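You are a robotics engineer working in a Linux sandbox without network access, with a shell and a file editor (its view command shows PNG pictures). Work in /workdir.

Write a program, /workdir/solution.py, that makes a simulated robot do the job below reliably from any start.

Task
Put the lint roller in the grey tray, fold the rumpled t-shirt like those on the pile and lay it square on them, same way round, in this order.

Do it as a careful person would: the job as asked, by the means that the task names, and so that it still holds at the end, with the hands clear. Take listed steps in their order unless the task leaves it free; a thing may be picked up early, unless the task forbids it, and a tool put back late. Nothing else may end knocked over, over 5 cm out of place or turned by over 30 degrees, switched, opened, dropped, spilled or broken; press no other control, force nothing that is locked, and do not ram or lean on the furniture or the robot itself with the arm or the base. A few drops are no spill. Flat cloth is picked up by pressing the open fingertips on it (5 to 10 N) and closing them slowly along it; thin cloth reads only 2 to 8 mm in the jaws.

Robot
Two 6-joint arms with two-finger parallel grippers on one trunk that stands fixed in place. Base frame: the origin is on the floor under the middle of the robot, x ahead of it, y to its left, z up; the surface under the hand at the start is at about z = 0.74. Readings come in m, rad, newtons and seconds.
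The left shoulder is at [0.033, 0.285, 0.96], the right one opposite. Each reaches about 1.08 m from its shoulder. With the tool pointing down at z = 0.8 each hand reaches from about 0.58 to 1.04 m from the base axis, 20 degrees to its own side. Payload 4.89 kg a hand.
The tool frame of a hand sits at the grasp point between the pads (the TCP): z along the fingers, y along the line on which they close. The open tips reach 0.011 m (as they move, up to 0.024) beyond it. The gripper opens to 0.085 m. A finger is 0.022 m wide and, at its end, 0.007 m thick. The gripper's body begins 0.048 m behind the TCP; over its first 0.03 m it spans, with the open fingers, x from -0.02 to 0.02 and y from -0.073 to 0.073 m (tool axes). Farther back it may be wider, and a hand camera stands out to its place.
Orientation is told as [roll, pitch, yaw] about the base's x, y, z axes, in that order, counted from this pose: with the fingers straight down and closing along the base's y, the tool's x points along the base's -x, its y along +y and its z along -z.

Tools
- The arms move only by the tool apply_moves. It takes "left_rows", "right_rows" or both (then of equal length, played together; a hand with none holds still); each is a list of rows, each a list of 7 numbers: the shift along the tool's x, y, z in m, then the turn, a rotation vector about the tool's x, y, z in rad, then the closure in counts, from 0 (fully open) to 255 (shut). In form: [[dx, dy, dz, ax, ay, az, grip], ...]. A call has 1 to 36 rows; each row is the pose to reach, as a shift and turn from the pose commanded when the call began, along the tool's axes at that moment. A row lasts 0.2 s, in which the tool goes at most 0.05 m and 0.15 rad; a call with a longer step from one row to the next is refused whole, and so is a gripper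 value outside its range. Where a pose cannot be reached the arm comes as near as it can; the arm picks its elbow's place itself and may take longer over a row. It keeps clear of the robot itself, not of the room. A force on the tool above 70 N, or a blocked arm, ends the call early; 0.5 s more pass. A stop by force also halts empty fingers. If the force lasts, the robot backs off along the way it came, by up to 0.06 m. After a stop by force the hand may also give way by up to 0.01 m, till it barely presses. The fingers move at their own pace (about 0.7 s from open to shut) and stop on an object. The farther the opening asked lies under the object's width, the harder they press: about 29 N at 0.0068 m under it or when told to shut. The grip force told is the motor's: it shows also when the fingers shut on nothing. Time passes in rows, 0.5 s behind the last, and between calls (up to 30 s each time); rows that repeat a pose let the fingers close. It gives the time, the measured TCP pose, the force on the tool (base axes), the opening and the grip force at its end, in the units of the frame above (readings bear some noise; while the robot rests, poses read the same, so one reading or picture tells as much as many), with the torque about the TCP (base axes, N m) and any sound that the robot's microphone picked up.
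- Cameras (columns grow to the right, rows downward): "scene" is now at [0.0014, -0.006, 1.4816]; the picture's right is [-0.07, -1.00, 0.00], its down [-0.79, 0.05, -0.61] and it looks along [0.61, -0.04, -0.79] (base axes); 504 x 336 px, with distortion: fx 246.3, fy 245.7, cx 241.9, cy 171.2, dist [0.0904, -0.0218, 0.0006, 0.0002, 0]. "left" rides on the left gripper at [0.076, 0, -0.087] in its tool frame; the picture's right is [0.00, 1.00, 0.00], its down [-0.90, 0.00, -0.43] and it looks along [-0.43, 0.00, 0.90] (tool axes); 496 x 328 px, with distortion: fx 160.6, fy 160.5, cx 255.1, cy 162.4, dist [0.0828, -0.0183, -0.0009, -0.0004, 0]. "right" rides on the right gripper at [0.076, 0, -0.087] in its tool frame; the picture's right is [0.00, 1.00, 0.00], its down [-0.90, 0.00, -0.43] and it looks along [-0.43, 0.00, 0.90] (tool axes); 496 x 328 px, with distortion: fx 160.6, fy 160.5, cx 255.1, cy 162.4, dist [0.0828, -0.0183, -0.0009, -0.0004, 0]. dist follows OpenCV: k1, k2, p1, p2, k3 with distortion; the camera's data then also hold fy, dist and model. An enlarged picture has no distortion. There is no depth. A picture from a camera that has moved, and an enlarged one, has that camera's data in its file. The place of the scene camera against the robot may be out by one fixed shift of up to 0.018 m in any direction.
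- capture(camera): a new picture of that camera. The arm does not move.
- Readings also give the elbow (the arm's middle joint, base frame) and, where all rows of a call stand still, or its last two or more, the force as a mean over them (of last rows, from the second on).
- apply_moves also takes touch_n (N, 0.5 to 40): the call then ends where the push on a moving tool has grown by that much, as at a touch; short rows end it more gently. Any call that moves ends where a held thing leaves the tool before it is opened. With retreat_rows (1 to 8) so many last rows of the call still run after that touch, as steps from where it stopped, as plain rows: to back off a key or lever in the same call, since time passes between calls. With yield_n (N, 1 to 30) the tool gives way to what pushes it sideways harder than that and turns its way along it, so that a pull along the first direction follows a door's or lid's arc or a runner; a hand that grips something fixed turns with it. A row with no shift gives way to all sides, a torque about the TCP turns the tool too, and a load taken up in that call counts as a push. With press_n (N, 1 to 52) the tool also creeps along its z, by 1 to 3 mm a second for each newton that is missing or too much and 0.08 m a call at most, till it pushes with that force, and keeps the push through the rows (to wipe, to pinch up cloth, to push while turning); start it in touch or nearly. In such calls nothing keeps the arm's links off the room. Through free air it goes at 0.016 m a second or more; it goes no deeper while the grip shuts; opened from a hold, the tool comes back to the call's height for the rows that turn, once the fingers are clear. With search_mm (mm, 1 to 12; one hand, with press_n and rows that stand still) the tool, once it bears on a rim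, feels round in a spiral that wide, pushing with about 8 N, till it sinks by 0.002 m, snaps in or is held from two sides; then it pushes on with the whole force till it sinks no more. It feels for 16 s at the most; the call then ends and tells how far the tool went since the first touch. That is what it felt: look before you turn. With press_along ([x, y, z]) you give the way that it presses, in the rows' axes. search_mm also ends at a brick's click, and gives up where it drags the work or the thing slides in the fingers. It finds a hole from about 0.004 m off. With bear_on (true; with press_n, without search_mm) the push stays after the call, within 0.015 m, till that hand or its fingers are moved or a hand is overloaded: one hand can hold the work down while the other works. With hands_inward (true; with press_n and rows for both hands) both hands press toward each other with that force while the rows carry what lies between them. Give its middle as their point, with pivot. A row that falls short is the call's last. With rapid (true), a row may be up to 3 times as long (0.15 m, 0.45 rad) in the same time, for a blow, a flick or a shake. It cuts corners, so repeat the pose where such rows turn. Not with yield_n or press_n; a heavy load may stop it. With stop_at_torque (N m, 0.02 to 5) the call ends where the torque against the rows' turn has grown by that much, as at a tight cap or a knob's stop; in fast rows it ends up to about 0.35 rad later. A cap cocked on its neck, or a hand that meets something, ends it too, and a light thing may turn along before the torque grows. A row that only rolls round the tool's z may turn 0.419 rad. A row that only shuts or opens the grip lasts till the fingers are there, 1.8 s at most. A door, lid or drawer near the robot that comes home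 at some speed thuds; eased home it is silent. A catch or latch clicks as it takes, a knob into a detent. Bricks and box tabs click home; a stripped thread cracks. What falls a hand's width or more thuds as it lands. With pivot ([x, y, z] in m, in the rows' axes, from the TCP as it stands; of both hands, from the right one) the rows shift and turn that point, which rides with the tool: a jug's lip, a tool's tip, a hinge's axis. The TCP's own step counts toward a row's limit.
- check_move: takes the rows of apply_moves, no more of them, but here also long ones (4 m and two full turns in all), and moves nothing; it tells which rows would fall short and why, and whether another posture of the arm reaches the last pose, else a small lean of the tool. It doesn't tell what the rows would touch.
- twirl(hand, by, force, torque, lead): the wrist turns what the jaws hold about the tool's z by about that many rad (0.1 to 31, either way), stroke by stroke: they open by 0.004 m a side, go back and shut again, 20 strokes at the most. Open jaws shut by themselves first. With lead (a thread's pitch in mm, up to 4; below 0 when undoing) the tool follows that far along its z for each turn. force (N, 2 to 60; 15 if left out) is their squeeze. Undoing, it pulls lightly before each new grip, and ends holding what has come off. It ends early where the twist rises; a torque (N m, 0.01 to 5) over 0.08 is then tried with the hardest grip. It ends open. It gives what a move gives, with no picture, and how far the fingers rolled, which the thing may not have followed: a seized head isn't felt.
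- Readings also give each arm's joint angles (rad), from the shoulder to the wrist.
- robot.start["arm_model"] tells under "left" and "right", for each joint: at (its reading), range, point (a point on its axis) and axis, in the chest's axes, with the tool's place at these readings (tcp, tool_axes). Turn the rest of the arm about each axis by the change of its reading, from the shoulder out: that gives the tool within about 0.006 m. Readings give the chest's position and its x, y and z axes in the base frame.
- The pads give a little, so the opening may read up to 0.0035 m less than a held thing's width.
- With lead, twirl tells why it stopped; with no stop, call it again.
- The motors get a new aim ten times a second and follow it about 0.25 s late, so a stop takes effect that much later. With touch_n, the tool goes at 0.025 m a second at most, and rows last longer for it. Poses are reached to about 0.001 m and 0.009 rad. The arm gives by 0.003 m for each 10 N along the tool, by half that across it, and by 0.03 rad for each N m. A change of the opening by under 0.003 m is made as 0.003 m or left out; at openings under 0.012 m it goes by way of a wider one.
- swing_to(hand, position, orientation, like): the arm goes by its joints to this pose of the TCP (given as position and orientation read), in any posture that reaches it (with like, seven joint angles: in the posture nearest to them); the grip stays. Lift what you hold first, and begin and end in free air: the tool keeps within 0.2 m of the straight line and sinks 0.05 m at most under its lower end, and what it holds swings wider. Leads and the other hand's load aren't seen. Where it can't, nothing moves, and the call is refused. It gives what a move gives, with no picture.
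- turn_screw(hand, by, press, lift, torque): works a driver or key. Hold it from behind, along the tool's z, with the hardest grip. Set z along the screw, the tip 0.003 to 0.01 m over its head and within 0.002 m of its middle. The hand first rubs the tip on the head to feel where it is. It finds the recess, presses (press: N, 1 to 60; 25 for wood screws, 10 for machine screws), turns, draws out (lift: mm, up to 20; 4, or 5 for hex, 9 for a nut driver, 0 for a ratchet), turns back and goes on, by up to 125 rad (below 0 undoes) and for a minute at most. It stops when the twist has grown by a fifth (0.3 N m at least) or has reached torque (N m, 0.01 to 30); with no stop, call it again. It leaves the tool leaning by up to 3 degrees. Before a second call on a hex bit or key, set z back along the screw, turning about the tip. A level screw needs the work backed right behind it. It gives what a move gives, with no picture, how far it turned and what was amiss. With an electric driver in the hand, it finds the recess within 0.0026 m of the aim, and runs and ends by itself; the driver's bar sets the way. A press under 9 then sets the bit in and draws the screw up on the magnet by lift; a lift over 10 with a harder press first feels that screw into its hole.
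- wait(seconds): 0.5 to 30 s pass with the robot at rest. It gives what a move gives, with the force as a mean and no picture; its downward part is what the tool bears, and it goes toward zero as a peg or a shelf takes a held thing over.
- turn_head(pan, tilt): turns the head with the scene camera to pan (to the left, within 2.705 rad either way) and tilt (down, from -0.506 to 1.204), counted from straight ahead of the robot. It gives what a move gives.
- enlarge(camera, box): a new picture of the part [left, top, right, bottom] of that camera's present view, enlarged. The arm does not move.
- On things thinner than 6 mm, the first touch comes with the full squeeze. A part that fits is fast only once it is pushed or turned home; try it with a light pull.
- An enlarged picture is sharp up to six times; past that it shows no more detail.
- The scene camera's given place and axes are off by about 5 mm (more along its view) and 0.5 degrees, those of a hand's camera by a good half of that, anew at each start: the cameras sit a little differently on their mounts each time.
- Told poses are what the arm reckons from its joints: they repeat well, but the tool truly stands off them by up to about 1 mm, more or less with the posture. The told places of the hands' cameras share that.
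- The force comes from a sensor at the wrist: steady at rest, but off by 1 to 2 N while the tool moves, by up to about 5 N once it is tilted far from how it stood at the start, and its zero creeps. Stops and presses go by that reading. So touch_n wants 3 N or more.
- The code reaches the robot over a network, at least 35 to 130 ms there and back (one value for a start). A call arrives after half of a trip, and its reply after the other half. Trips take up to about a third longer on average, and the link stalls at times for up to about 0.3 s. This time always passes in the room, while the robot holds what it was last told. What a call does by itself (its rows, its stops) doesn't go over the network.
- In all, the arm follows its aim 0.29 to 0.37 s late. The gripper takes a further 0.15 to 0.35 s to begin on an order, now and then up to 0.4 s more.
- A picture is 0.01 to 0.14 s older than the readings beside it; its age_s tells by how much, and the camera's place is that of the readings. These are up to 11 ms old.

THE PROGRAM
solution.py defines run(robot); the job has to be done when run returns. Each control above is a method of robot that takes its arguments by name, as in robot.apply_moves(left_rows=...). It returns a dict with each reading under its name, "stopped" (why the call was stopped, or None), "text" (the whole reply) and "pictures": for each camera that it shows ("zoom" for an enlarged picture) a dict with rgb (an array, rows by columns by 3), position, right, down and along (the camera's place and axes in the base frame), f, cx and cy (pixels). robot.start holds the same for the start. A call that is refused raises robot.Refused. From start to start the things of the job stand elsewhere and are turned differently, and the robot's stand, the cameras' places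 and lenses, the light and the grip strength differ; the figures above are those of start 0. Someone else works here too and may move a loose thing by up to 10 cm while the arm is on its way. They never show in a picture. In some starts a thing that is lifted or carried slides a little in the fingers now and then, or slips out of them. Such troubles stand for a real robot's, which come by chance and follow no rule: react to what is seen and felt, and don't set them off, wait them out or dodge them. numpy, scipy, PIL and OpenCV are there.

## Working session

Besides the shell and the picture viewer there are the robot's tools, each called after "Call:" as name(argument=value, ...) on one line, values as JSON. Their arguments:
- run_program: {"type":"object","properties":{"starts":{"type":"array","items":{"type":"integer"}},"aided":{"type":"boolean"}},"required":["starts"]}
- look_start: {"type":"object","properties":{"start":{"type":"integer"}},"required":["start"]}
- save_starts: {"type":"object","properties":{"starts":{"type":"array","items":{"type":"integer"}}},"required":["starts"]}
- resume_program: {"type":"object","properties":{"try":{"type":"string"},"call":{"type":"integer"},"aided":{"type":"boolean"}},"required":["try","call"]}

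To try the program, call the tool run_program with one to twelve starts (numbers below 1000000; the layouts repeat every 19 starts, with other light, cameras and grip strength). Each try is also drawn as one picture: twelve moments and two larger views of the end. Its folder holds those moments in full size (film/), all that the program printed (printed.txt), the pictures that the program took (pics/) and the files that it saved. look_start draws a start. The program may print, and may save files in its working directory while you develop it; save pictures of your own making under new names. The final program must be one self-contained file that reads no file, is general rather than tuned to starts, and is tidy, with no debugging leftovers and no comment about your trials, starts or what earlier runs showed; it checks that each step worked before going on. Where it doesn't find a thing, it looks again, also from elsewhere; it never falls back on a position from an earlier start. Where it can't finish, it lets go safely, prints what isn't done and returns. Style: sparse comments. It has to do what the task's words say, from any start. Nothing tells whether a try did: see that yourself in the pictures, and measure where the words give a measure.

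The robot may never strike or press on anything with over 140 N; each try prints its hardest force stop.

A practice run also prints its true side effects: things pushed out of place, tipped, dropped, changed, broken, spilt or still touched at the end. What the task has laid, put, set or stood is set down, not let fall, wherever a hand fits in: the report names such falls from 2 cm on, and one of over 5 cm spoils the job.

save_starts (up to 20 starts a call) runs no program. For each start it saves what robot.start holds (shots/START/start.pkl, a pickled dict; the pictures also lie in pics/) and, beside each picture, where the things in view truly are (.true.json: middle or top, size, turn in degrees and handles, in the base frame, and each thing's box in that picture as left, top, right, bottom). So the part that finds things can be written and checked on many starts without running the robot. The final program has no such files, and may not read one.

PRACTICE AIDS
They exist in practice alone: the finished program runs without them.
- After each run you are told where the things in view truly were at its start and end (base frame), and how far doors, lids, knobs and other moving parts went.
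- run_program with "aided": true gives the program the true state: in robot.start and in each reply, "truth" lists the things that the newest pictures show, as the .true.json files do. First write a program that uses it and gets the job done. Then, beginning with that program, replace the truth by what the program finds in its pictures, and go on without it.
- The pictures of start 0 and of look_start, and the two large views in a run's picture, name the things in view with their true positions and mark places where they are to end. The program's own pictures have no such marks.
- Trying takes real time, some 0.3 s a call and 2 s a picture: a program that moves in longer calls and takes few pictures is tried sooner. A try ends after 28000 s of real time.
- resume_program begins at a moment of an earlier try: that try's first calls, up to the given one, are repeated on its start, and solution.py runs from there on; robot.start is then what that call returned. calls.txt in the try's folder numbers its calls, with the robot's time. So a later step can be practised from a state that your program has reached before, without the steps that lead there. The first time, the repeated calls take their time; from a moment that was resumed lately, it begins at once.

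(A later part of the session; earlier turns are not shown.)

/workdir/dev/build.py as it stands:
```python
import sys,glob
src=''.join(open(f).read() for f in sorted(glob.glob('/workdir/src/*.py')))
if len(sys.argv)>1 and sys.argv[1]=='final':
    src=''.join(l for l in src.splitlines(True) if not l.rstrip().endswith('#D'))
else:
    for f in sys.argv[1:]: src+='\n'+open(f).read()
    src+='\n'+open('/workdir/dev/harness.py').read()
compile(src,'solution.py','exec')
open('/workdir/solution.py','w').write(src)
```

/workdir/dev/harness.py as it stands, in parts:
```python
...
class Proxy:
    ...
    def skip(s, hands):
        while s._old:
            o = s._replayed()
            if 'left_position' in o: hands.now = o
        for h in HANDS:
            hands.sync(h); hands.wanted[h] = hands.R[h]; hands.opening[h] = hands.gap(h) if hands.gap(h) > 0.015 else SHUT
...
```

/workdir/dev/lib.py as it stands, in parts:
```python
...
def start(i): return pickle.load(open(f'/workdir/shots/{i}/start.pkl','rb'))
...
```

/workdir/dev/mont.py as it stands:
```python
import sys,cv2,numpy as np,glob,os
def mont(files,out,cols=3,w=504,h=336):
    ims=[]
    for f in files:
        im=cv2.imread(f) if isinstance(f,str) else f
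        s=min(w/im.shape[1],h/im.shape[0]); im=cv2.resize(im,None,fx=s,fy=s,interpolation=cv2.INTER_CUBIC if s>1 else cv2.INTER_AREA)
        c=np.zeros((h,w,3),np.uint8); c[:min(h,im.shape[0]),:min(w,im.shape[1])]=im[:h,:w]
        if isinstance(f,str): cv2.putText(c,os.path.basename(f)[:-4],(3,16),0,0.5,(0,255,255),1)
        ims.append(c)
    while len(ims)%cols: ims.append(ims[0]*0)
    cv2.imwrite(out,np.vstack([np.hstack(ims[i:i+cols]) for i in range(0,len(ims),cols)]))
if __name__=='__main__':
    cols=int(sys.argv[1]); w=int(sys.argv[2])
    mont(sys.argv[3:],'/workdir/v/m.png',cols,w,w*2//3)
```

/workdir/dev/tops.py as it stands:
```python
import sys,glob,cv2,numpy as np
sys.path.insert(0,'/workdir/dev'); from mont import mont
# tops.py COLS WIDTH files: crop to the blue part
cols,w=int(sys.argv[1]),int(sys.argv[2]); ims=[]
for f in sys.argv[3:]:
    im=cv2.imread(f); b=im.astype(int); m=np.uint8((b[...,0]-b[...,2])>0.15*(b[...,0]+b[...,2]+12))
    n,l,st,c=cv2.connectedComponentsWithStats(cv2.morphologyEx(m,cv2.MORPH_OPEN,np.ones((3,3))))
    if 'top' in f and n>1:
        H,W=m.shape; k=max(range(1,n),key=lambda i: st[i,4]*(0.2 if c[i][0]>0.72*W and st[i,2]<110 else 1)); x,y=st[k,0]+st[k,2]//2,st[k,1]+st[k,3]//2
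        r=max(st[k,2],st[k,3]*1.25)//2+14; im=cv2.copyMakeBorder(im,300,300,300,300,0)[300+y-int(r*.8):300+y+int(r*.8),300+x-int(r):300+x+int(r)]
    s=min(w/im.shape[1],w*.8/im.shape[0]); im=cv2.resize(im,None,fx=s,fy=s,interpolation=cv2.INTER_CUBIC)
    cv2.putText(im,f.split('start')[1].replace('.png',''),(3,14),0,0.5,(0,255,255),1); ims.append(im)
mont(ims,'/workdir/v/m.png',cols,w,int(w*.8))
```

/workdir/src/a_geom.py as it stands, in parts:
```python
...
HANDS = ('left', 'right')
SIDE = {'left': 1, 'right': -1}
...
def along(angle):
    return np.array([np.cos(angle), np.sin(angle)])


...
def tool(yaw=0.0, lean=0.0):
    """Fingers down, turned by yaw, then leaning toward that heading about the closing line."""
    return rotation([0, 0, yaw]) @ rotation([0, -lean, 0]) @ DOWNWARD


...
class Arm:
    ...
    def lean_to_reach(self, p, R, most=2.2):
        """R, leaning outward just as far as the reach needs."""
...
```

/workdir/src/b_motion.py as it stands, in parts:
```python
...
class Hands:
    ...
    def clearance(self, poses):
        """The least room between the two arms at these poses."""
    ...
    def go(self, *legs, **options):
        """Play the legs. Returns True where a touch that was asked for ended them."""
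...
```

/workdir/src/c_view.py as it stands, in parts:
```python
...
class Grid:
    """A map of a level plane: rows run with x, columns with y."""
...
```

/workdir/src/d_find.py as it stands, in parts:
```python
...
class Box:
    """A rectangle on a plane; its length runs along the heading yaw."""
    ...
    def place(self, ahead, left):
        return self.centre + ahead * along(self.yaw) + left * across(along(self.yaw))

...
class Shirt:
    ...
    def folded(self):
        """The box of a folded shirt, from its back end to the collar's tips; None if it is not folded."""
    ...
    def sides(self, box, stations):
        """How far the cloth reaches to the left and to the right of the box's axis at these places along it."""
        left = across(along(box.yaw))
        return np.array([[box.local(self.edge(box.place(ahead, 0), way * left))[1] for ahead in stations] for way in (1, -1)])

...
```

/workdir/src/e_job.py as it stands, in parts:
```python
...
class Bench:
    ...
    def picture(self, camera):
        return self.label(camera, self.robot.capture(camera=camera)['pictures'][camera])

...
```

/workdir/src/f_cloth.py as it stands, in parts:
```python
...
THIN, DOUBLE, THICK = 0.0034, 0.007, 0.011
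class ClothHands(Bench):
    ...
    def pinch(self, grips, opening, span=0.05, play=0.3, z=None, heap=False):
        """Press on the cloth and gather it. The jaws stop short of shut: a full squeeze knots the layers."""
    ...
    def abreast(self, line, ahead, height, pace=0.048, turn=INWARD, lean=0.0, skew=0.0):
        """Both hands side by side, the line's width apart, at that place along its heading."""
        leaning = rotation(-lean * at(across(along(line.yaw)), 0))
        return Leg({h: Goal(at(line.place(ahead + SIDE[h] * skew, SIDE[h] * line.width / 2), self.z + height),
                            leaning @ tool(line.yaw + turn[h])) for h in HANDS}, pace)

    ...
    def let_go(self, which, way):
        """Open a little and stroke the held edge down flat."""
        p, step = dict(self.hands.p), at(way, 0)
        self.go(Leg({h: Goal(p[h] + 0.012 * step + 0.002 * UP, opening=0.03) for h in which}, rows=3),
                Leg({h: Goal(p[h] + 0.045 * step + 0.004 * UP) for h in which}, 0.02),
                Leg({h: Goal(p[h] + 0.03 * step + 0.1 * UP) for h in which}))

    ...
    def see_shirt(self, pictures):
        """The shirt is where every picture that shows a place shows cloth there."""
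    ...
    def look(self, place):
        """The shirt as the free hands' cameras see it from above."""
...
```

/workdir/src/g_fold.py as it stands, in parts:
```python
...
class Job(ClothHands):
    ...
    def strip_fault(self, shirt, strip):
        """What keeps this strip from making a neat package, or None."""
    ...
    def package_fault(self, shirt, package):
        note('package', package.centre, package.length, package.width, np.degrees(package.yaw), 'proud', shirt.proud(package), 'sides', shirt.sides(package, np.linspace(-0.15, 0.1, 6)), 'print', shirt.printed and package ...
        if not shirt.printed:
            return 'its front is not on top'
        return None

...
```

View /workdir/v/m.png

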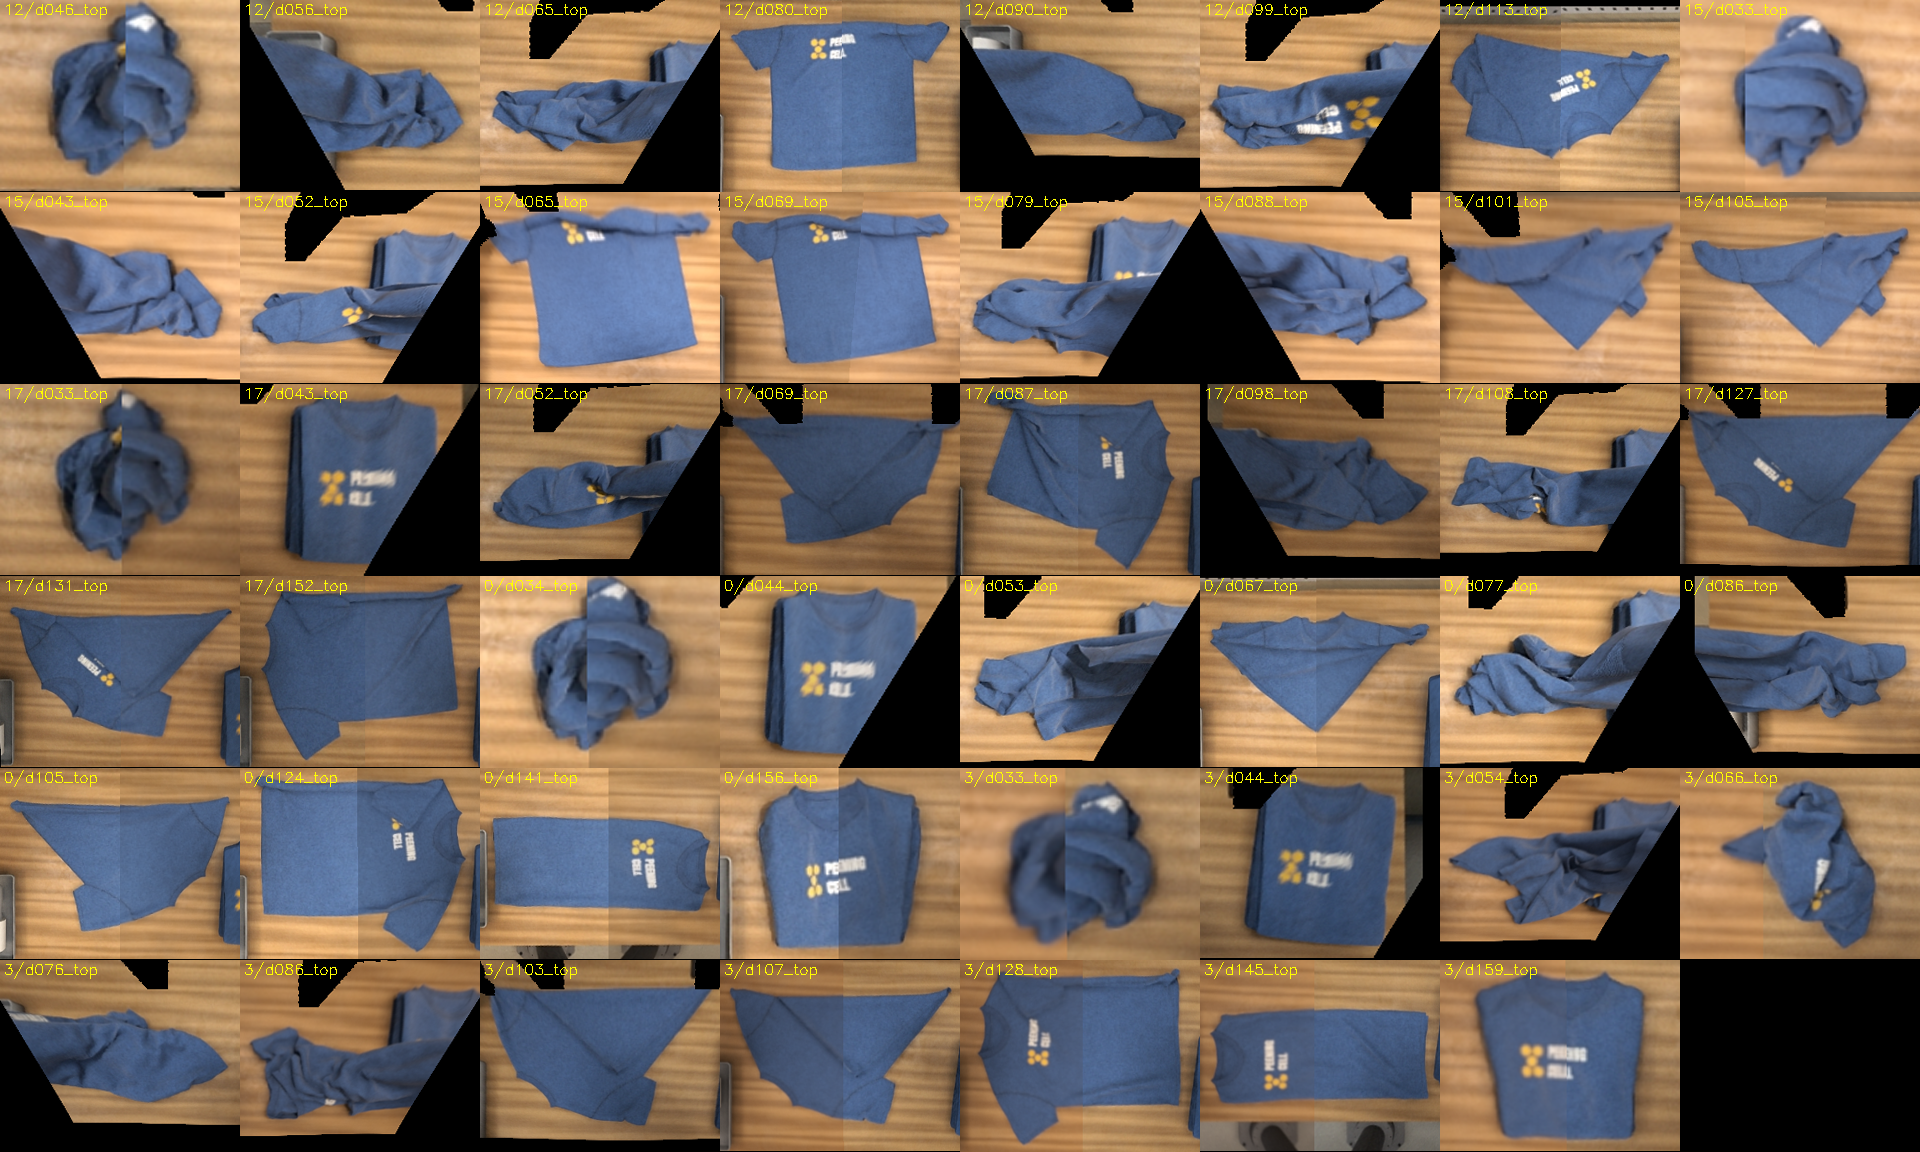

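```bash
cd /workdir; for s in 0 2 3 5 7 9 14; do echo == $s; awk '/^# strip/{f=1} f' runs/014_start$s/log.txt | grep -E "^# (pinch|hold|tightened|scooped|package|truth)" | cut -c1-190 | head -14; done; grep -h -A12 '"folded blue' shots/0/pics/000_right.true.json | head -60 | tr -d ' \n' | cut -c1-600; echo; grep -n "strip\|^[0-9]* " runs/014_start5/log.txt | sed -n '/^[0-9]*:11[5-9] /,/^[0-9]*:13[0-9] /p' | cut -c1-150
```

```text
== 0
# pinch {left:[[0.703 -0.054] 6.200 0.985 8.000 5.700 2.100], right:[[0.463 -0.045] 4.200 0.285 7.600 5.200 0.300]}
# tightened {left:[3.700 5.200 7.200], right:[3.700 5.600 7.700]}
# hold {left:[5.200 7.500], right:[5.600 6.800]}
# hold {left:[5.200 6.900], right:[5.600 6.700]}
# hold {left:[5.200 7.600], right:[5.600 6.300]}
# truth [[[0.769 0.213 0.747] [0.796 -0.085 0.741] [0.776 0.048 0.748] [0.733 0.147 0.749]] [0.833 0.093 0.742] 0.330 0.788]
# package [0.667 0.055] 0.359 0.330 0.788 proud 0.018 sides [[0.149 0.154 0.165 0.174 0.182 0.173] [-0.143 -0.156 -0.162 -0.175 -0.179 -0.176]] print [-0.025 0.019] collar 0.029
# scooped {left:[10.8 1.800 [-2.300 -1.500 1.300]], right:[9.200 0.000 [0.900 0.400 0.100]]}
# tightened {left:[7.500 8.000 6.900], right:[5.900 4.000 5.000]}
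# tightened {right:[0.700 4.000 4.600]}
# hold {left:[7.200 6.100], right:[4.000 4.600]}
# hold {left:[6.800 4.600], right:[3.600 3.900]}
# hold {left:[7.600 6.200], right:[4.000 6.000]}
== 2
# pinch {left:[[0.783 0.459] 7.200 1.335 8.800 5.300 0.600], right:[[0.558 0.402] 4.200 0.285 8.300 4.200 0.600]}
# tightened {right:[3.700 7.300 10.6]}
# tightened {left:[3.700 6.800 14.4]}
# hold {left:[6.800 13.8], right:[6.800 9.900]}
# hold {left:[6.500 13.4], right:[6.500 9.300]}
# hold {left:[6.500 13.8], right:[7.300 11.4]}
# truth [[[0.762 0.325 0.763] [0.761 0.052 0.742] [0.775 0.136 0.742] [0.695 0.251 0.751]] [0.813 0.168 0.742] 0.330 0.795]
# package [0.644 0.186] 0.353 0.325 92.64 proud 0.026 sides [[0.100 0.182 0.179 0.177 0.181 0.179] [-0.156 -0.182 -0.169 -0.166 -0.178 -0.144]] print [-0.004 0.021] collar -0.000
# pinch {left:[[0.514 0.009] 21.2 7.835 10.9 0.000 -0.800], right:[[0.789 0.022] 3.800 1.745 10.9 0.800 -0.200]}
# tightened {left:[7.600 7.300 0.000], right:[7.600 4.400 8.600]}
# tightened {left:[4.000 4.700 0.100]}
# tightened {left:[0.700 0.000 18.3], right:[4.200 5.200 3.000]}
# tightened {right:[0.900 5.200 2.700]}
# hold {left:[0.000 18.5], right:[5.200 3.100]}
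== 3
# pinch {left:[[0.457 0.013] 6.500 1.090 6.100 9.300 0.600], right:[[0.703 0.021] 5.300 0.670 9.700 8.800 1.500]}
# hold {left:[6.100 9.500], right:[8.600 7.200]}
# hold {left:[5.800 8.000], right:[8.300 6.100]}
# hold {left:[5.800 8.200], right:[8.600 6.800]}
# truth [[[0.784 0.204 0.744] [0.775 -0.014 0.753] [0.731 0.060 0.747] [0.781 0.144 0.741]] [0.834 0.093 0.742] 0.340 0.779]
# package [0.665 0.103] 0.355 0.332 -1.500 proud 0.027 sides [[0.140 0.147 0.155 0.171 0.184 0.191] [-0.161 -0.160 -0.165 -0.169 -0.174 -0.176]] print [-0.018 0.029] collar -0.010
# scooped {left:[9.400 0.000 [1.300 2.300 0.900]], right:[10.4 4.300 [0.900 -0.300 0.400]]}
# tightened {left:[6.100 4.700 0.500], right:[7.100 8.600 8.600]}
# tightened {left:[1.400 2.200 21.7]}
# hold {left:[2.200 22.4], right:[8.300 8.300]}
# hold {left:[2.200 22.1], right:[8.600 4.400]}
# hold {left:[2.200 21.9], right:[9.400 6.400]}
== 5
# pinch {left:[[0.712 -0.057] 7.000 1.265 9.600 12.8 3.300], right:[[0.474 -0.051] 4.000 0.215 7.200 9.700 0.700]}
# hold {left:[7.900 7.100], right:[6.700 9.800]}
# hold {left:[7.900 6.000], right:[6.700 8.700]}
# hold {left:[8.400 8.300], right:[6.700 10.2]}
# truth [[[0.786 0.232 0.757] [0.787 0.000 0.744] [0.774 0.085 0.746] [0.718 0.147 0.744]] [0.821 0.121 0.742] 0.320 0.778]
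# package [0.659 0.106] 0.351 0.319 2.897 proud 0.030 sides [[0.148 0.152 0.161 0.162 0.168 0.172] [-0.132 -0.141 -0.149 -0.161 -0.172 -0.184]] print [-0.027 0.031] collar 0.008
# pinch {left:[[0.483 0.232] 9.300 3.670 10.8 4.100 3.000], right:[[0.497 -0.036] 2.900 1.430 10.3 1.500 -0.400]}
# tightened {left:[7.500 6.500 23.7], right:[7.000 5.300 3.200]}
# tightened {right:[2.000 3.600 9.400]}
# hold {left:[6.000 23.8], right:[3.600 9.200]}
# hold {left:[6.000 23.4], right:[3.100 8.400]}
# hold {left:[6.000 22.6], right:[3.600 10.5]}
== 7
# pinch {left:[[0.458 0.017] 7.200 1.335 6.700 28.3 0.900], right:[[0.696 0.030] 6.500 1.090 6.700 12.7 1.900]}
# hold {left:[6.700 27.5], right:[6.300 11.5]}
# truth [[[0.519 -0.033 0.743] [0.654 -0.043 0.742] [0.607 -0.028 0.786] [0.425 -0.032 0.741]] [0.650 -0.024 0.741] 0.210 0.834]
== 9
# pinch {left:[[0.771 0.496] 6.000 0.915 8.800 5.100 1.600], right:[[0.549 0.440] 5.600 0.775 8.400 5.200 1.000]}
# tightened {left:[3.700 7.100 14.3], right:[3.700 6.900 6.600]}
# hold {left:[7.100 13.9], right:[6.900 7.000]}
# hold {left:[6.900 13.4], right:[5.600 4.200]}
# hold {left:[6.900 13.5], right:[6.000 5.400]}
# truth [[[0.782 0.393 0.745] [0.779 0.098 0.753] [0.793 0.201 0.744] [0.742 0.313 0.745]] [0.825 0.300 0.742] 0.340 0.779]
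# package [0.657 0.266] 0.352 0.334 91.8 proud 0.019 sides [[0.114 0.178 0.177 0.175 0.174 0.172] [-0.151 -0.166 -0.187 -0.171 -0.167 -0.171]] print [0.031 0.016] collar 0.008
# scooped {left:[8.800 0.000 [-2.200 -7.100 49.9]], right:[9.200 0.100 [1.500 -9.200 18.1]]}
# tightened {left:[5.500 8.800 0.000], right:[5.900 4.300 0.000]}
# tightened {left:[2.200 7.600 10.8], right:[1.000 0.000 19.6]}
# hold {left:[1.500 0.100], right:[0.000 18.8]}
# truth [[[0.782 0.393 0.745] [0.777 0.125 0.754] [0.795 0.206 0.744] [0.742 0.313 0.745]] [0.826 0.302 0.742] 0.320 0.788]
# package [0.658 0.264] 0.357 0.329 94.76 proud 0.034 sides [[0.110 0.182 0.181 0.177 0.172 0.168] [-0.131 -0.159 -0.185 -0.171 -0.169 -0.173]] print [0.035 0.015] collar 0.002
# truth [[[0.782 0.393 0.745] [0.776 0.129 0.751] [0.795 0.207 0.745] [0.742 0.313 0.745]] [0.826 0.302 0.742] 0.320 0.788]
== 14
# pinch {left:[[0.775 -0.012] 4.700 0.460 7.100 26.1 0.700], right:[[0.537 -0.003] 5.600 0.775 8.300 6.500 -0.300]}
# hold {left:[7.100 26], right:[8.300 5.900]}
# hold {left:[7.100 24.3], right:[8.000 4.400]}
# hold {left:[7.100 24.9], right:[8.300 5.500]}
# truth [[[0.817 0.273 0.759] [0.818 0.044 0.745] [0.789 0.119 0.746] [0.732 0.186 0.745]] [0.838 0.148 0.742] 0.320 0.781]
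# package [0.679 0.139] 0.345 0.312 -1.647 proud 0.026 sides [[0.146 0.147 0.152 0.161 0.166 0.171] [-0.134 -0.142 -0.147 -0.157 -0.168 -0.181]] print [-0.029 0.026] collar 0.012
{"time_s":0.0,"things":[{"name":"lintroller","centre":[0.689,-0.331,0.766],"size":[0.217,0.051,0.051],"yaw":-161.0,"tilt":0,"foot_top_z":[0.74,0.791],"handles":[[0.742,-0.313,0.766]],"box":[237,159,275,229]},{"name":"greytray","top":[0.535,0.2,0.744],"size":[0.28,0.1],"yaw":0.0},{"name":"blueworkt-shirt","centre":[0.496,-0.105,0.781],"corners":[[0.356,-0.063,0.752],[0.475,-0.217,0.771],[0.637,-0.106,0.742],[0.514,0.014,0.751]],"top_z":0.881,"own_corners":[[0.36,-0.061,0.742],[0.496,-0.086,0.741],[0.41,-0.182,0.743],[0.426,-0.026,0.741]],"lies_open":0.13,"neck":[0.636,-0.114,0.749],"box":[312,4

149:115 apply1 r2393 t221.7 L[0.537 0.249 1.299] F[0.0 -6.3 -0.9] o3.1 R[0.538 -0.377 1.300] F[-1.1 5.1 -0.4] o3.1 
151:117 apply26 r2503 t227.8 L[0.499 0.235 0.774] F[-0.4 -0.8 0.5] o3.1 R[0.474 -0.357 0.774] F[-0.7 -0.3 1.0] o3.1 
154:118 apply8 r2536 t230.1 L[0.469 0.234 0.874] F[-0.2 -0.8 -0.4] o30.0 R[0.443 -0.357 0.873] F[-0.7 0.0 -0.2] o30.5 
155:119 apply3 r2538 t231.4 L[0.598 0.118 1.160] F[-0.2 -1.2 -0.3] o85.2 R[0.597 -0.304 1.160] F[-0.5 -0.2 0.0] o85.2 
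158:# strip [0.592 -0.070] 0.671 -91.49 upper [[0.139 0.141 0.142 0.144 0.143] [-0.138 -0.139 -0.139 -0.142 -0.147]] lower [[0.139 0.138 0.136 0.138 0
159:122 apply6 r2543 t233.8 L[0.713 -0.057 0.843] F[-0.3 -0.5 -0.5] o55.2 R[0.475 -0.051 0.845] F[-0.5 -0.5 0.6] o55.7 
160:123 apply5 r2557 t235.5 L[0.714 -0.057 0.765] F[-1.4 -0.1 6.5] o55.7 R[0.474 -0.051 0.764] F[-1.3 -0.4 4.6] o55.7 
161:124 apply6 r2621 t239.2 L[0.713 -0.057 0.772] F[-0.2 -0.4 2.8] o9.6 R[0.475 -0.051 0.771] F[-0.9 -0.1 1.3] o7.2 
163:125 apply1 r2638 t240.1 L[0.714 -0.057 0.782] F[-0.1 -0.9 -0.6] o7.9 R[0.474 -0.051 0.783] F[-0.9 0.0 -0.1] o6.7 
164:126 apply3 r2659 t241.5 L[0.714 -0.057 0.823] F[-0.3 -0.7 -0.6] o7.9 R[0.474 -0.051 0.822] F[-0.5 0.0 0.0] o6.7 
166:127 apply7 r2699 t243.6 L[0.714 -0.056 1.149] F[-0.1 -1.1 -0.9] o7.9 R[0.475 -0.052 1.151] F[0.2 0.0 -0.3] o6.7 
167:128 apply12 r2747 t246.8 L[0.789 0.164 1.151] F[-0.1 -1.4 -0.7] o7.9 R[0.716 -0.063 1.151] F[0.1 0.0 -0.3] o6.7 
168:129 apply6 r2778 t248.7 L[0.844 0.235 1.137] F[-0.3 -1.5 -0.9] o7.9 R[0.840 -0.021 1.135] F[-1.7 -1.0 0.2] o6.7 
170:131 apply18 r2860 t253.3 L[0.509 0.228 0.779] F[1.4 -0.5 3.5] o8.4 R[0.508 -0.009 0.780] F[0.3 -0.2 2.7] o6.7 
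```

```bash
cd /workdir; ls runs/014_start5/pics | tr '\n' ' '; python3 dev/mont.py 3 620 runs/014_start5/pics/1[12345]*scene.png runs/014_start0/pics/1[3457]*scene.png
```

```text
000_left.json 000_left.png 000_right.json 000_right.png 000_scene.json 000_scene.png 002_left.json 002_left.png 003_right.json 003_right.png 009_right.json 009_right.png 010_zoom.json 010_zoom.png 012_left.json 012_left.png 013_left.json 013_left.png 014_right.json 014_right.png 018_right.json 018_right.png 023_left.json 023_left.png 024_left.json 024_left.png 025_right.json 025_right.png 029_right.json 029_right.png 040_left.json 040_left.png 049_left.json 049_left.png 052_left.json 052_left.png 053_right.json 053_right.png 067_right.json 067_right.png 079_left.json 079_left.png 096_scene.json 096_scene.png 101_left.json 101_left.png 102_right.json 102_right.png 121_scene.json 121_scene.png 125_left.json 125_left.png 127_right.json 127_right.png 141_scene.json 141_scene.png 145_left.json 145_left.png 146_right.json 146_right.png 157_scene.json 157_scene.png 161_left.json 161_left.png 162_right.json 162_right.png 170_right.json 170_right.png 171_zoom.json 171_zoom.png 182_scene.json 182_scene.png 187_right.json 187_right.png 188_zoom.json 188_zoom.png 196_right.json 196_right.png 197_zoom.json 197_zoom.png 199_right.json 199_right.png 200_zoom.json 200_zoom.png 207_right.json 207_right.png 208_zoom.json 208_zoom.png 214_right.json 214_right.png 215_zoom.json 215_zoom.png 222_right.json 222_right.png 223_zoom.json 223_zoom.png 
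```

View /workdir/v/m.png

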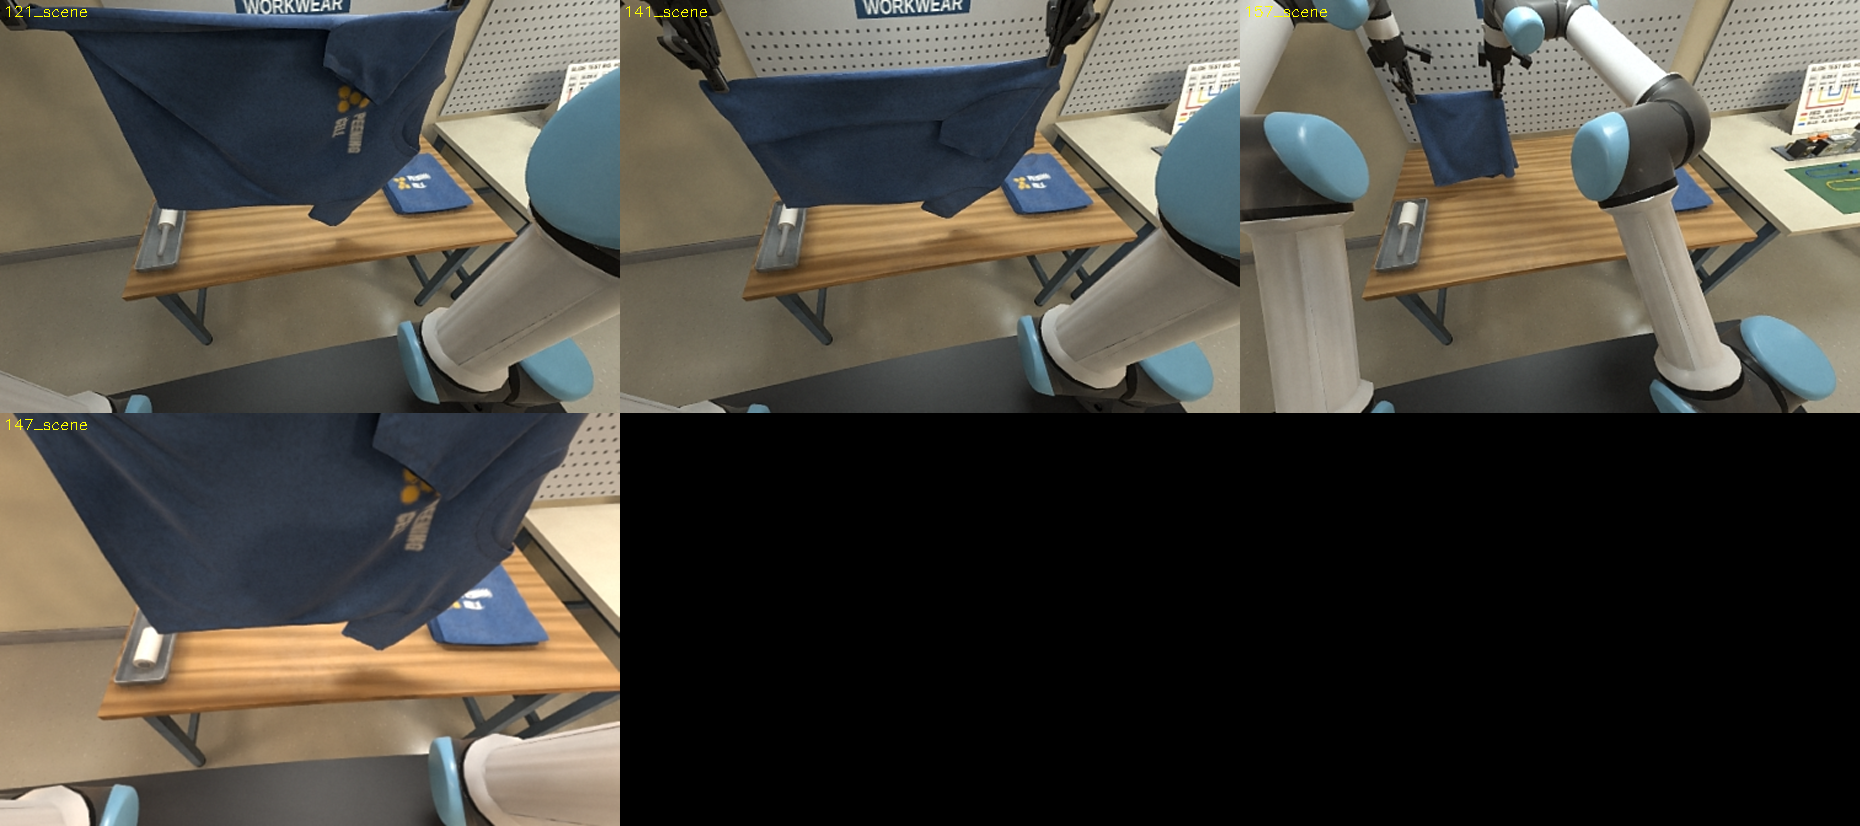

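```bash
cd /workdir; sed -n '/^# pile/p;/^# tray/p' runs/014_start5/log.txt | head -6 | cut -c1-200; sed -n 118,126p runs/014_start5/calls.txt | cut -c1-150
cat > dev/r0.py <<'EOF'
RESUME='014'
STEPS, LIMIT = 12, 1e9
TAPER, SKEW, STRETCH, LONGER, INSET, TENSION, FOLD_TENSION, KEEP, SCOOP = 0.022, 0.6, 0.012, 0.0, 0.013, 2.5, 4.0, False, False
def setup(robot):
    job=Job(robot); robot.skip(job.hands)
    job.table=(0.42,1.17,-0.85,0.45); job.grid=Grid((0.27,-0.88),(1.17,0.48),0.003)
    job.tray=Box((0.635,0.363),0.3,0.125,0); job.pile=job.home=Box((0.735,-0.629),0.352,0.274,np.radians(-0.363)); job.pile_z=0.778
    return job
def seen_now(job):
    return job.see_shirt([job.picture(h) for h in HANDS])
def grab_strip(job,shirt,longer=0.0):
    strip=shirt.folded(); job.strip_fault(shirt,strip)
    fold = strip.length / 2 - job.home.length - longer
    left, right = shirt.sides(strip, fold + np.array([-0.02, 0, 0.02])).mean(1)
    line = Box(strip.place(fold, (left + right) / 2), 0, left - right - 0.04, strip.yaw)
    turn = dict.fromkeys(HANDS, -np.sign(strip.yaw) * np.pi / 2)
    job.pinch({h: (line.place(0, SIDE[h] * line.width / 2), line.yaw + turn[h]) for h in HANDS}, DOUBLE, span=0.055)
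    return line,turn
def report(job,place):
    shirt=job.look(place); p=shirt.folded()
    if p: job.package_fault(shirt,p)
    return shirt,p
EOF
cat > dev/e10.py <<'EOF'
def run(robot):
    job=setup(robot); line,turn=grab_strip(job,seen_now(job),-0.008)
    A=lambda ahead,h,pace=0.048: job.abreast(line,ahead,h+0.024,pace,turn)
    job.go(A(0.2,0.19),A(0.3,0.19),A(-0.06,0.19),A(-0.22,0.03,0.035),A(-0.24,0.012,0.02))
    job.picture('scene')
    job.let_go(HANDS,-along(line.yaw))
    report(job,line.place(-0.07,0))
EOF
python3 dev/build.py dev/r0.py dev/e10.py
python3 - <<'EOF'
exec(open('/workdir/dev/lib.py').read())
H=Hands(types.SimpleNamespace(start=start(5)))
for y in (-.45,-.35,-.25,0,.2,.3):
  for z in (.77,.96):
    P={}
    for h,x in (('left',.712),('right',.474)):
        p=np.array([x,y,z]); P[h]=(p,H.arm[h].lean_to_reach(p,tool(0)))
    print(y,z,round(H.clearance(P),3),end=' | ')
EOF
```

```text
# pile [0.735 -0.629] 0.352 0.274 -0.363 0.778 [-0.019 0.029] [[[0.735 -0.635 0.769] -90] [[0.752 -0.631 0.749] -93]]
# tray [[0.639 0.195] 0.298 0.128 0.855] None
# tray [[0.639 0.193] 0.298 0.131 0.796] None
# tray [[0.638 0.192] 0.297 0.129 0.000] [[0.705 0.190] 0.105 0.045 0.000]
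# tray gap 0.004
# tray [[0.638 0.354] 0.297 0.135 0.000] [[0.704 0.350] 0.105 0.042 0.000]
118 230.1 s apply_moves
119 231.4 s apply_moves
120 231.5 s capture
121 231.6 s capture
122 233.8 s apply_moves
123 235.5 s apply_moves
124 239.2 s apply_moves
125 240.1 s apply_moves
126 241.5 s apply_moves
Traceback (most recent call last):
  File "<stdin>", line 8, in <module>
  File "/workdir/src/b_motion.py", line 59, in clearance
    found = self.arm[h].solve(*poses[h])
  File "/workdir/src/a_geom.py", line 96, in solve
    z = R[:, 2]
        ~^^^^^^
TypeError: 'NoneType' object is not subscriptable
```

```bash
cd /workdir; python3 - <<'EOF'
exec(open('/workdir/dev/lib.py').read())
H=Hands(types.SimpleNamespace(start=start(5)))
for y in (-.4,-.35,-.25,0,.2,.3,.4,.5):
  for z in (.77,.96):
   for xs in ((.712,.474),(.474,.712)):
    P={}
    for h,x in zip(HANDS,xs):
        p=np.array([x,y,z]); P[h]=(p,H.arm[h].lean_to_reach(p,tool(0)))
    ok=all(R is not None for p,R in P.values())
    print(y,z,'Lfar' if xs[0]>xs[1] else 'Lnear',round(H.clearance(P),3) if ok else None,[round(np.arccos(-R[2,2]),2) for p,R in P.values()] if ok else '',end=' | ')
  print()
EOF
```

```text
-0.4 0.77 Lfar 0.074 [np.float64(0.96), np.float64(0.0)] | -0.4 0.77 Lnear 0.03 [np.float64(0.08), np.float64(0.0)] | -0.4 0.96 Lfar 0.074 [np.float64(0.88), np.float64(0.0)] | -0.4 0.96 Lnear 0.035 [np.float64(0.24), np.float64(0.0)] | 
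-0.35 0.77 Lfar 0.063 [np.float64(0.52), np.float64(0.0)] | -0.35 0.77 Lnear 0.025 [np.float64(0.0), np.float64(0.0)] | -0.35 0.96 Lfar 0.066 [np.float64(0.64), np.float64(0.0)] | -0.35 0.96 Lnear 0.009 [np.float64(0.04), np.float64(0.0)] | 
-0.25 0.77 Lfar 0.047 [np.float64(0.16), np.float64(0.0)] | -0.25 0.77 Lnear 0.026 [np.float64(0.0), np.float64(0.0)] | -0.25 0.96 Lfar 0.044 [np.float64(0.28), np.float64(0.0)] | -0.25 0.96 Lnear 0.026 [np.float64(0.0), np.float64(0.0)] | 
0 0.77 Lfar 0.039 [np.float64(0.0), np.float64(0.0)] | 0 0.77 Lnear 0.039 [np.float64(0.0), np.float64(0.0)] | 0 0.96 Lfar 0.039 [np.float64(0.0), np.float64(0.0)] | 0 0.96 Lnear 0.039 [np.float64(0.0), np.float64(0.0)] | 
0.2 0.77 Lfar 0.027 [np.float64(0.0), np.float64(0.0)] | 0.2 0.77 Lnear 0.054 [np.float64(0.0), np.float64(0.0)] | 0.2 0.96 Lfar 0.027 [np.float64(0.0), np.float64(0.0)] | 0.2 0.96 Lnear 0.041 [np.float64(0.0), np.float64(0.16)] | 
0.3 0.77 Lfar 0.026 [np.float64(0.0), np.float64(0.0)] | 0.3 0.77 Lnear 0.051 [np.float64(0.0), np.float64(0.32)] | 0.3 0.96 Lfar 0.017 [np.float64(0.0), np.float64(0.0)] | 0.3 0.96 Lnear 0.054 [np.float64(0.0), np.float64(0.44)] | 
0.4 0.77 Lfar 0.03 [np.float64(0.0), np.float64(0.08)] | 0.4 0.77 Lnear 0.075 [np.float64(0.0), np.float64(1.0)] | 0.4 0.96 Lfar 0.035 [np.float64(0.0), np.float64(0.24)] | 0.4 0.96 Lnear 0.074 [np.float64(0.0), np.float64(0.88)] | 
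0.5 0.77 Lfar 0.08 [np.float64(0.0), np.float64(0.52)] | 0.5 0.77 Lnear None  | 0.5 0.96 Lfar 0.037 [np.float64(0.0), np.float64(0.64)] | 0.5 0.96 Lnear None  | 
```

Call:
resume_program(try="014_start5", call=119, aided=true)

```text
start 5: the program ran to its end; ended at 253 s after 13 calls; force stops 0; side effects: ww tray was pushed out of place; picture: runs/015_start5/film.png
truly, at the start (base frame, m): lint roller middle [0.789, -0.33, 0.766], turned -22.0 degrees; grey tray top [0.635, 0.2, 0.744], turned 0.0 degrees; blue work t-shirt middle [0.665, -0.124, 0.781], its own corners (two of the hem, then the upper outer ends) [[0.56, -0.028, 0.742], [0.673, -0.107, 0.741], [0.555, -0.158, 0.743], [0.635, -0.023, 0.741]], the middle of its top edge [0.789, -0.19, 0.749], 13% lying open; grey tray middle [0.635, 0.2, 0.755], turned 0.0 degrees
truly, at the end (base frame, m): lint roller middle [0.633, 0.356, 0.77], turned 0.0 degrees; grey tray top [0.635, 0.363, 0.744], turned 0.0 degrees; blue work t-shirt middle [0.601, 0.058, 0.754], its own corners (two of the hem, then the upper outer ends) [[0.708, 0.058, 0.742], [0.566, 0.015, 0.741], [0.659, -0.023, 0.767], [0.583, 0.033, 0.749]], the middle of its top edge [0.62, -0.116, 0.742], 29% lying open; grey tray middle [0.635, 0.363, 0.755], turned 0.0 degrees
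```

```bash
cd /workdir; d=$(ls -d runs/* | tail -1); echo $d; cut -c1-260 $d/log.txt; python3 dev/tops.py 3 600 $d/d*_top.png $d/pics/*scene.png
```

```text
runs/015_start5
# resumed /workdir/runs/014_start5 119 231.4
# truth [[[0.722 0.270 0.742] [0.570 0.248 0.741] [0.645 -0.290 0.751] [0.573 -0.236 0.741]] [0.589 -0.395 0.742] 0.540 0.775]
# strip [0.592 -0.071] 0.671 -91.58 upper [[0.138 0.143 0.142 0.143 0.142] [-0.139 -0.137 -0.139 -0.143 -0.145]] lower [[0.138 0.140 0.138 0.136 0.147] [-0.139 -0.140 -0.139 -0.141 -0.139]] width 0.277 0.282 0.287 proud 0.018 print [0.137 0.013] collar 0.002 0
122 apply6 r1482 t233.9 L[0.711 -0.067 0.844] F[0.3 -0.6 0.1] o55.7 R[0.473 -0.057 0.847] F[-0.2 -0.2 0.9] o55.7 
123 apply5 r1495 t235.6 L[0.711 -0.067 0.765] F[-1.1 -0.6 5.3] o55.7 R[0.473 -0.056 0.765] F[-0.6 -0.4 2.2] o55.7 
124 apply6 r1551 t239.8 L[0.711 -0.067 0.772] F[-0.4 -0.9 2.7] o9.1 R[0.473 -0.057 0.772] F[-0.7 0.2 1.0] o7.9 
# pinch {left:[[0.711 -0.066] 5.200 0.635 9.100 12.5 2.600], right:[[0.474 -0.059] 1.300 -0.730 7.900 6.300 0.100]}
125 apply1 r1561 t240.7 L[0.711 -0.067 0.782] F[-0.4 -0.8 -0.2] o7.9 R[0.473 -0.057 0.783] F[-0.6 -0.1 0.0] o7.9 
126 apply3 r1576 t242.1 L[0.711 -0.067 0.823] F[-0.2 -0.8 -0.7] o7.9 R[0.473 -0.057 0.822] F[-0.4 -0.4 -0.1] o7.9 
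# hold {left:[7.900 8.100], right:[7.900 6.200]}
127 apply26 r1653 t248.0 L[0.717 0.173 0.778] F[-0.2 -3.0 6.0] o8.4 R[0.479 0.184 0.781] F[-0.5 -1.3 1.2] o7.9 
129 apply8 r1681 t250.4 L[0.718 0.204 0.876] F[0.0 -1.1 -0.5] o30.5 R[0.480 0.212 0.881] F[-0.2 -0.2 0.2] o30.5 
130 apply6 r1684 t253.2 L[0.594 0.218 1.159] F[-0.4 -1.0 0.0] o85.2 R[0.596 -0.201 1.160] F[-0.7 -0.2 0.4] o85.2 
# truth [[[0.708 0.058 0.742] [0.566 0.015 0.741] [0.659 -0.023 0.767] [0.583 0.033 0.749]] [0.620 -0.116 0.742] 0.290 0.782]
# package [0.601 0.039] 0.340 0.298 -86.19 proud 0.011 sides [[0.149 0.148 0.148 0.157 0.157 0.147] [-0.144 -0.147 -0.150 -0.157 -0.152 -0.148]] print [-0.010 0.021] collar 0.006
# end real 1687 cpu 2.231
```

View /workdir/v/m.png

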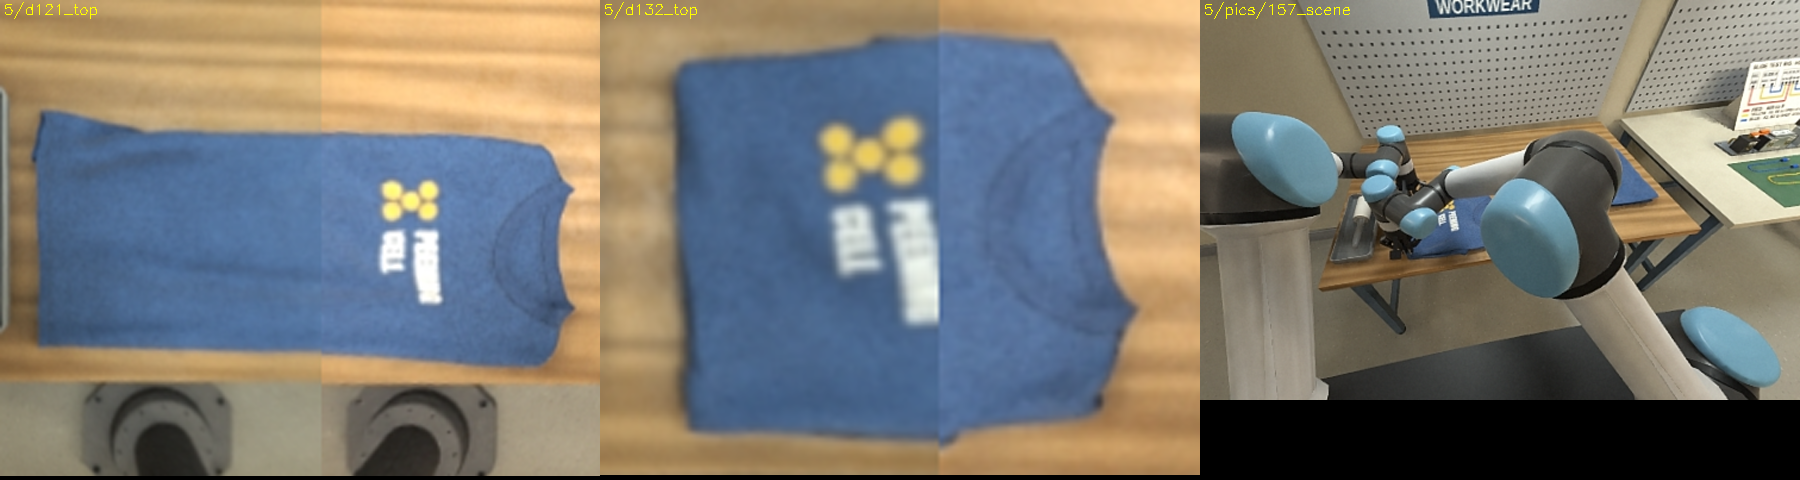

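```bash
cd /workdir; cat > dev/e10.py <<'EOF'
def run(robot):
    job=setup(robot); line,turn=grab_strip(job,seen_now(job),-0.008)
    A=lambda ahead,h,pace=0.048: job.abreast(line,ahead,h+0.024,pace,turn)
    job.go(A(0.16,0.2,0.05),A(0.2,0.31,0.07),A(0.1,0.27,0.11),A(-0.02,0.19,0.08),A(-0.2,0.03,0.045),A(-0.22,0.012,0.02))
    job.let_go(HANDS,-along(line.yaw))
    report(job,line.place(-0.05,0))
EOF
python3 dev/build.py dev/r0.py dev/e10.py
cat > dev/last.sh <<'EOF'
cd /workdir; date; d=$(ls -d runs/* | tail -1); echo $d; grep -E "${1:-^#|!!|stopped}" $d/log.txt | grep -v "^# strip" | cut -c1-${2:-300}; python3 dev/tops.py 3 600 $(ls $d/d*.png | tail -n +2) $(ls $d/pics/*.png | grep -E "scene" | grep -v 000_)
EOF
```

```text
(no output)
```

Call:
resume_program(try="014_start5", call=119, aided=true)

```text
start 5: the program ran to its end; ended at 252 s after 12 calls; force stops 0; side effects: ww tray was pushed out of place; picture: runs/016_start5/film.png
truly, at the start (base frame, m): lint roller middle [0.789, -0.33, 0.766], turned -22.0 degrees; grey tray top [0.635, 0.2, 0.744], turned 0.0 degrees; blue work t-shirt middle [0.665, -0.124, 0.781], its own corners (two of the hem, then the upper outer ends) [[0.56, -0.028, 0.742], [0.673, -0.107, 0.741], [0.555, -0.158, 0.743], [0.635, -0.023, 0.741]], the middle of its top edge [0.789, -0.19, 0.749], 13% lying open; grey tray middle [0.635, 0.2, 0.755], turned 0.0 degrees
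truly, at the end (base frame, m): lint roller middle [0.633, 0.356, 0.77], turned 0.0 degrees; grey tray top [0.635, 0.363, 0.744], turned 0.0 degrees; blue work t-shirt middle [0.595, 0.019, 0.751], its own corners (two of the hem, then the upper outer ends) [[0.712, -0.132, 0.757], [0.485, -0.126, 0.748], [0.586, -0.098, 0.748], [0.631, -0.059, 0.747]], the middle of its top edge [0.607, -0.146, 0.742], 31% lying open; grey tray middle [0.635, 0.363, 0.755], turned 0.0 degrees
```

```bash
bash /workdir/dev/last.sh
```

```text
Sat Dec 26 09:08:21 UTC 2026
runs/016_start5
# resumed /workdir/runs/014_start5 119 231.4
# truth [[[0.722 0.270 0.742] [0.570 0.248 0.741] [0.645 -0.290 0.751] [0.573 -0.236 0.741]] [0.589 -0.395 0.742] 0.540 0.775]
# pinch {left:[[0.711 -0.066] 5.700 0.810 9.600 12.3 3.100], right:[[0.474 -0.059] 1.400 -0.695 8.900 7.300 1.700]}
# hold {left:[8.400 7.100], right:[8.400 5.500]}
# truth [[[0.712 -0.132 0.757] [0.485 -0.126 0.748] [0.586 -0.098 0.748] [0.631 -0.059 0.747]] [0.607 -0.146 0.742] 0.310 0.783]
# package [0.589 0.021] 0.335 0.328 180.2 proud 0.020 sides [[0.134 0.159 0.162 0.165 0.183 0.168] [-0.156 -0.166 -0.169 -0.166 -0.160 -0.167]] print [-0.031 -0.016] collar -0.028
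# end real 177 cpu 1.357
```

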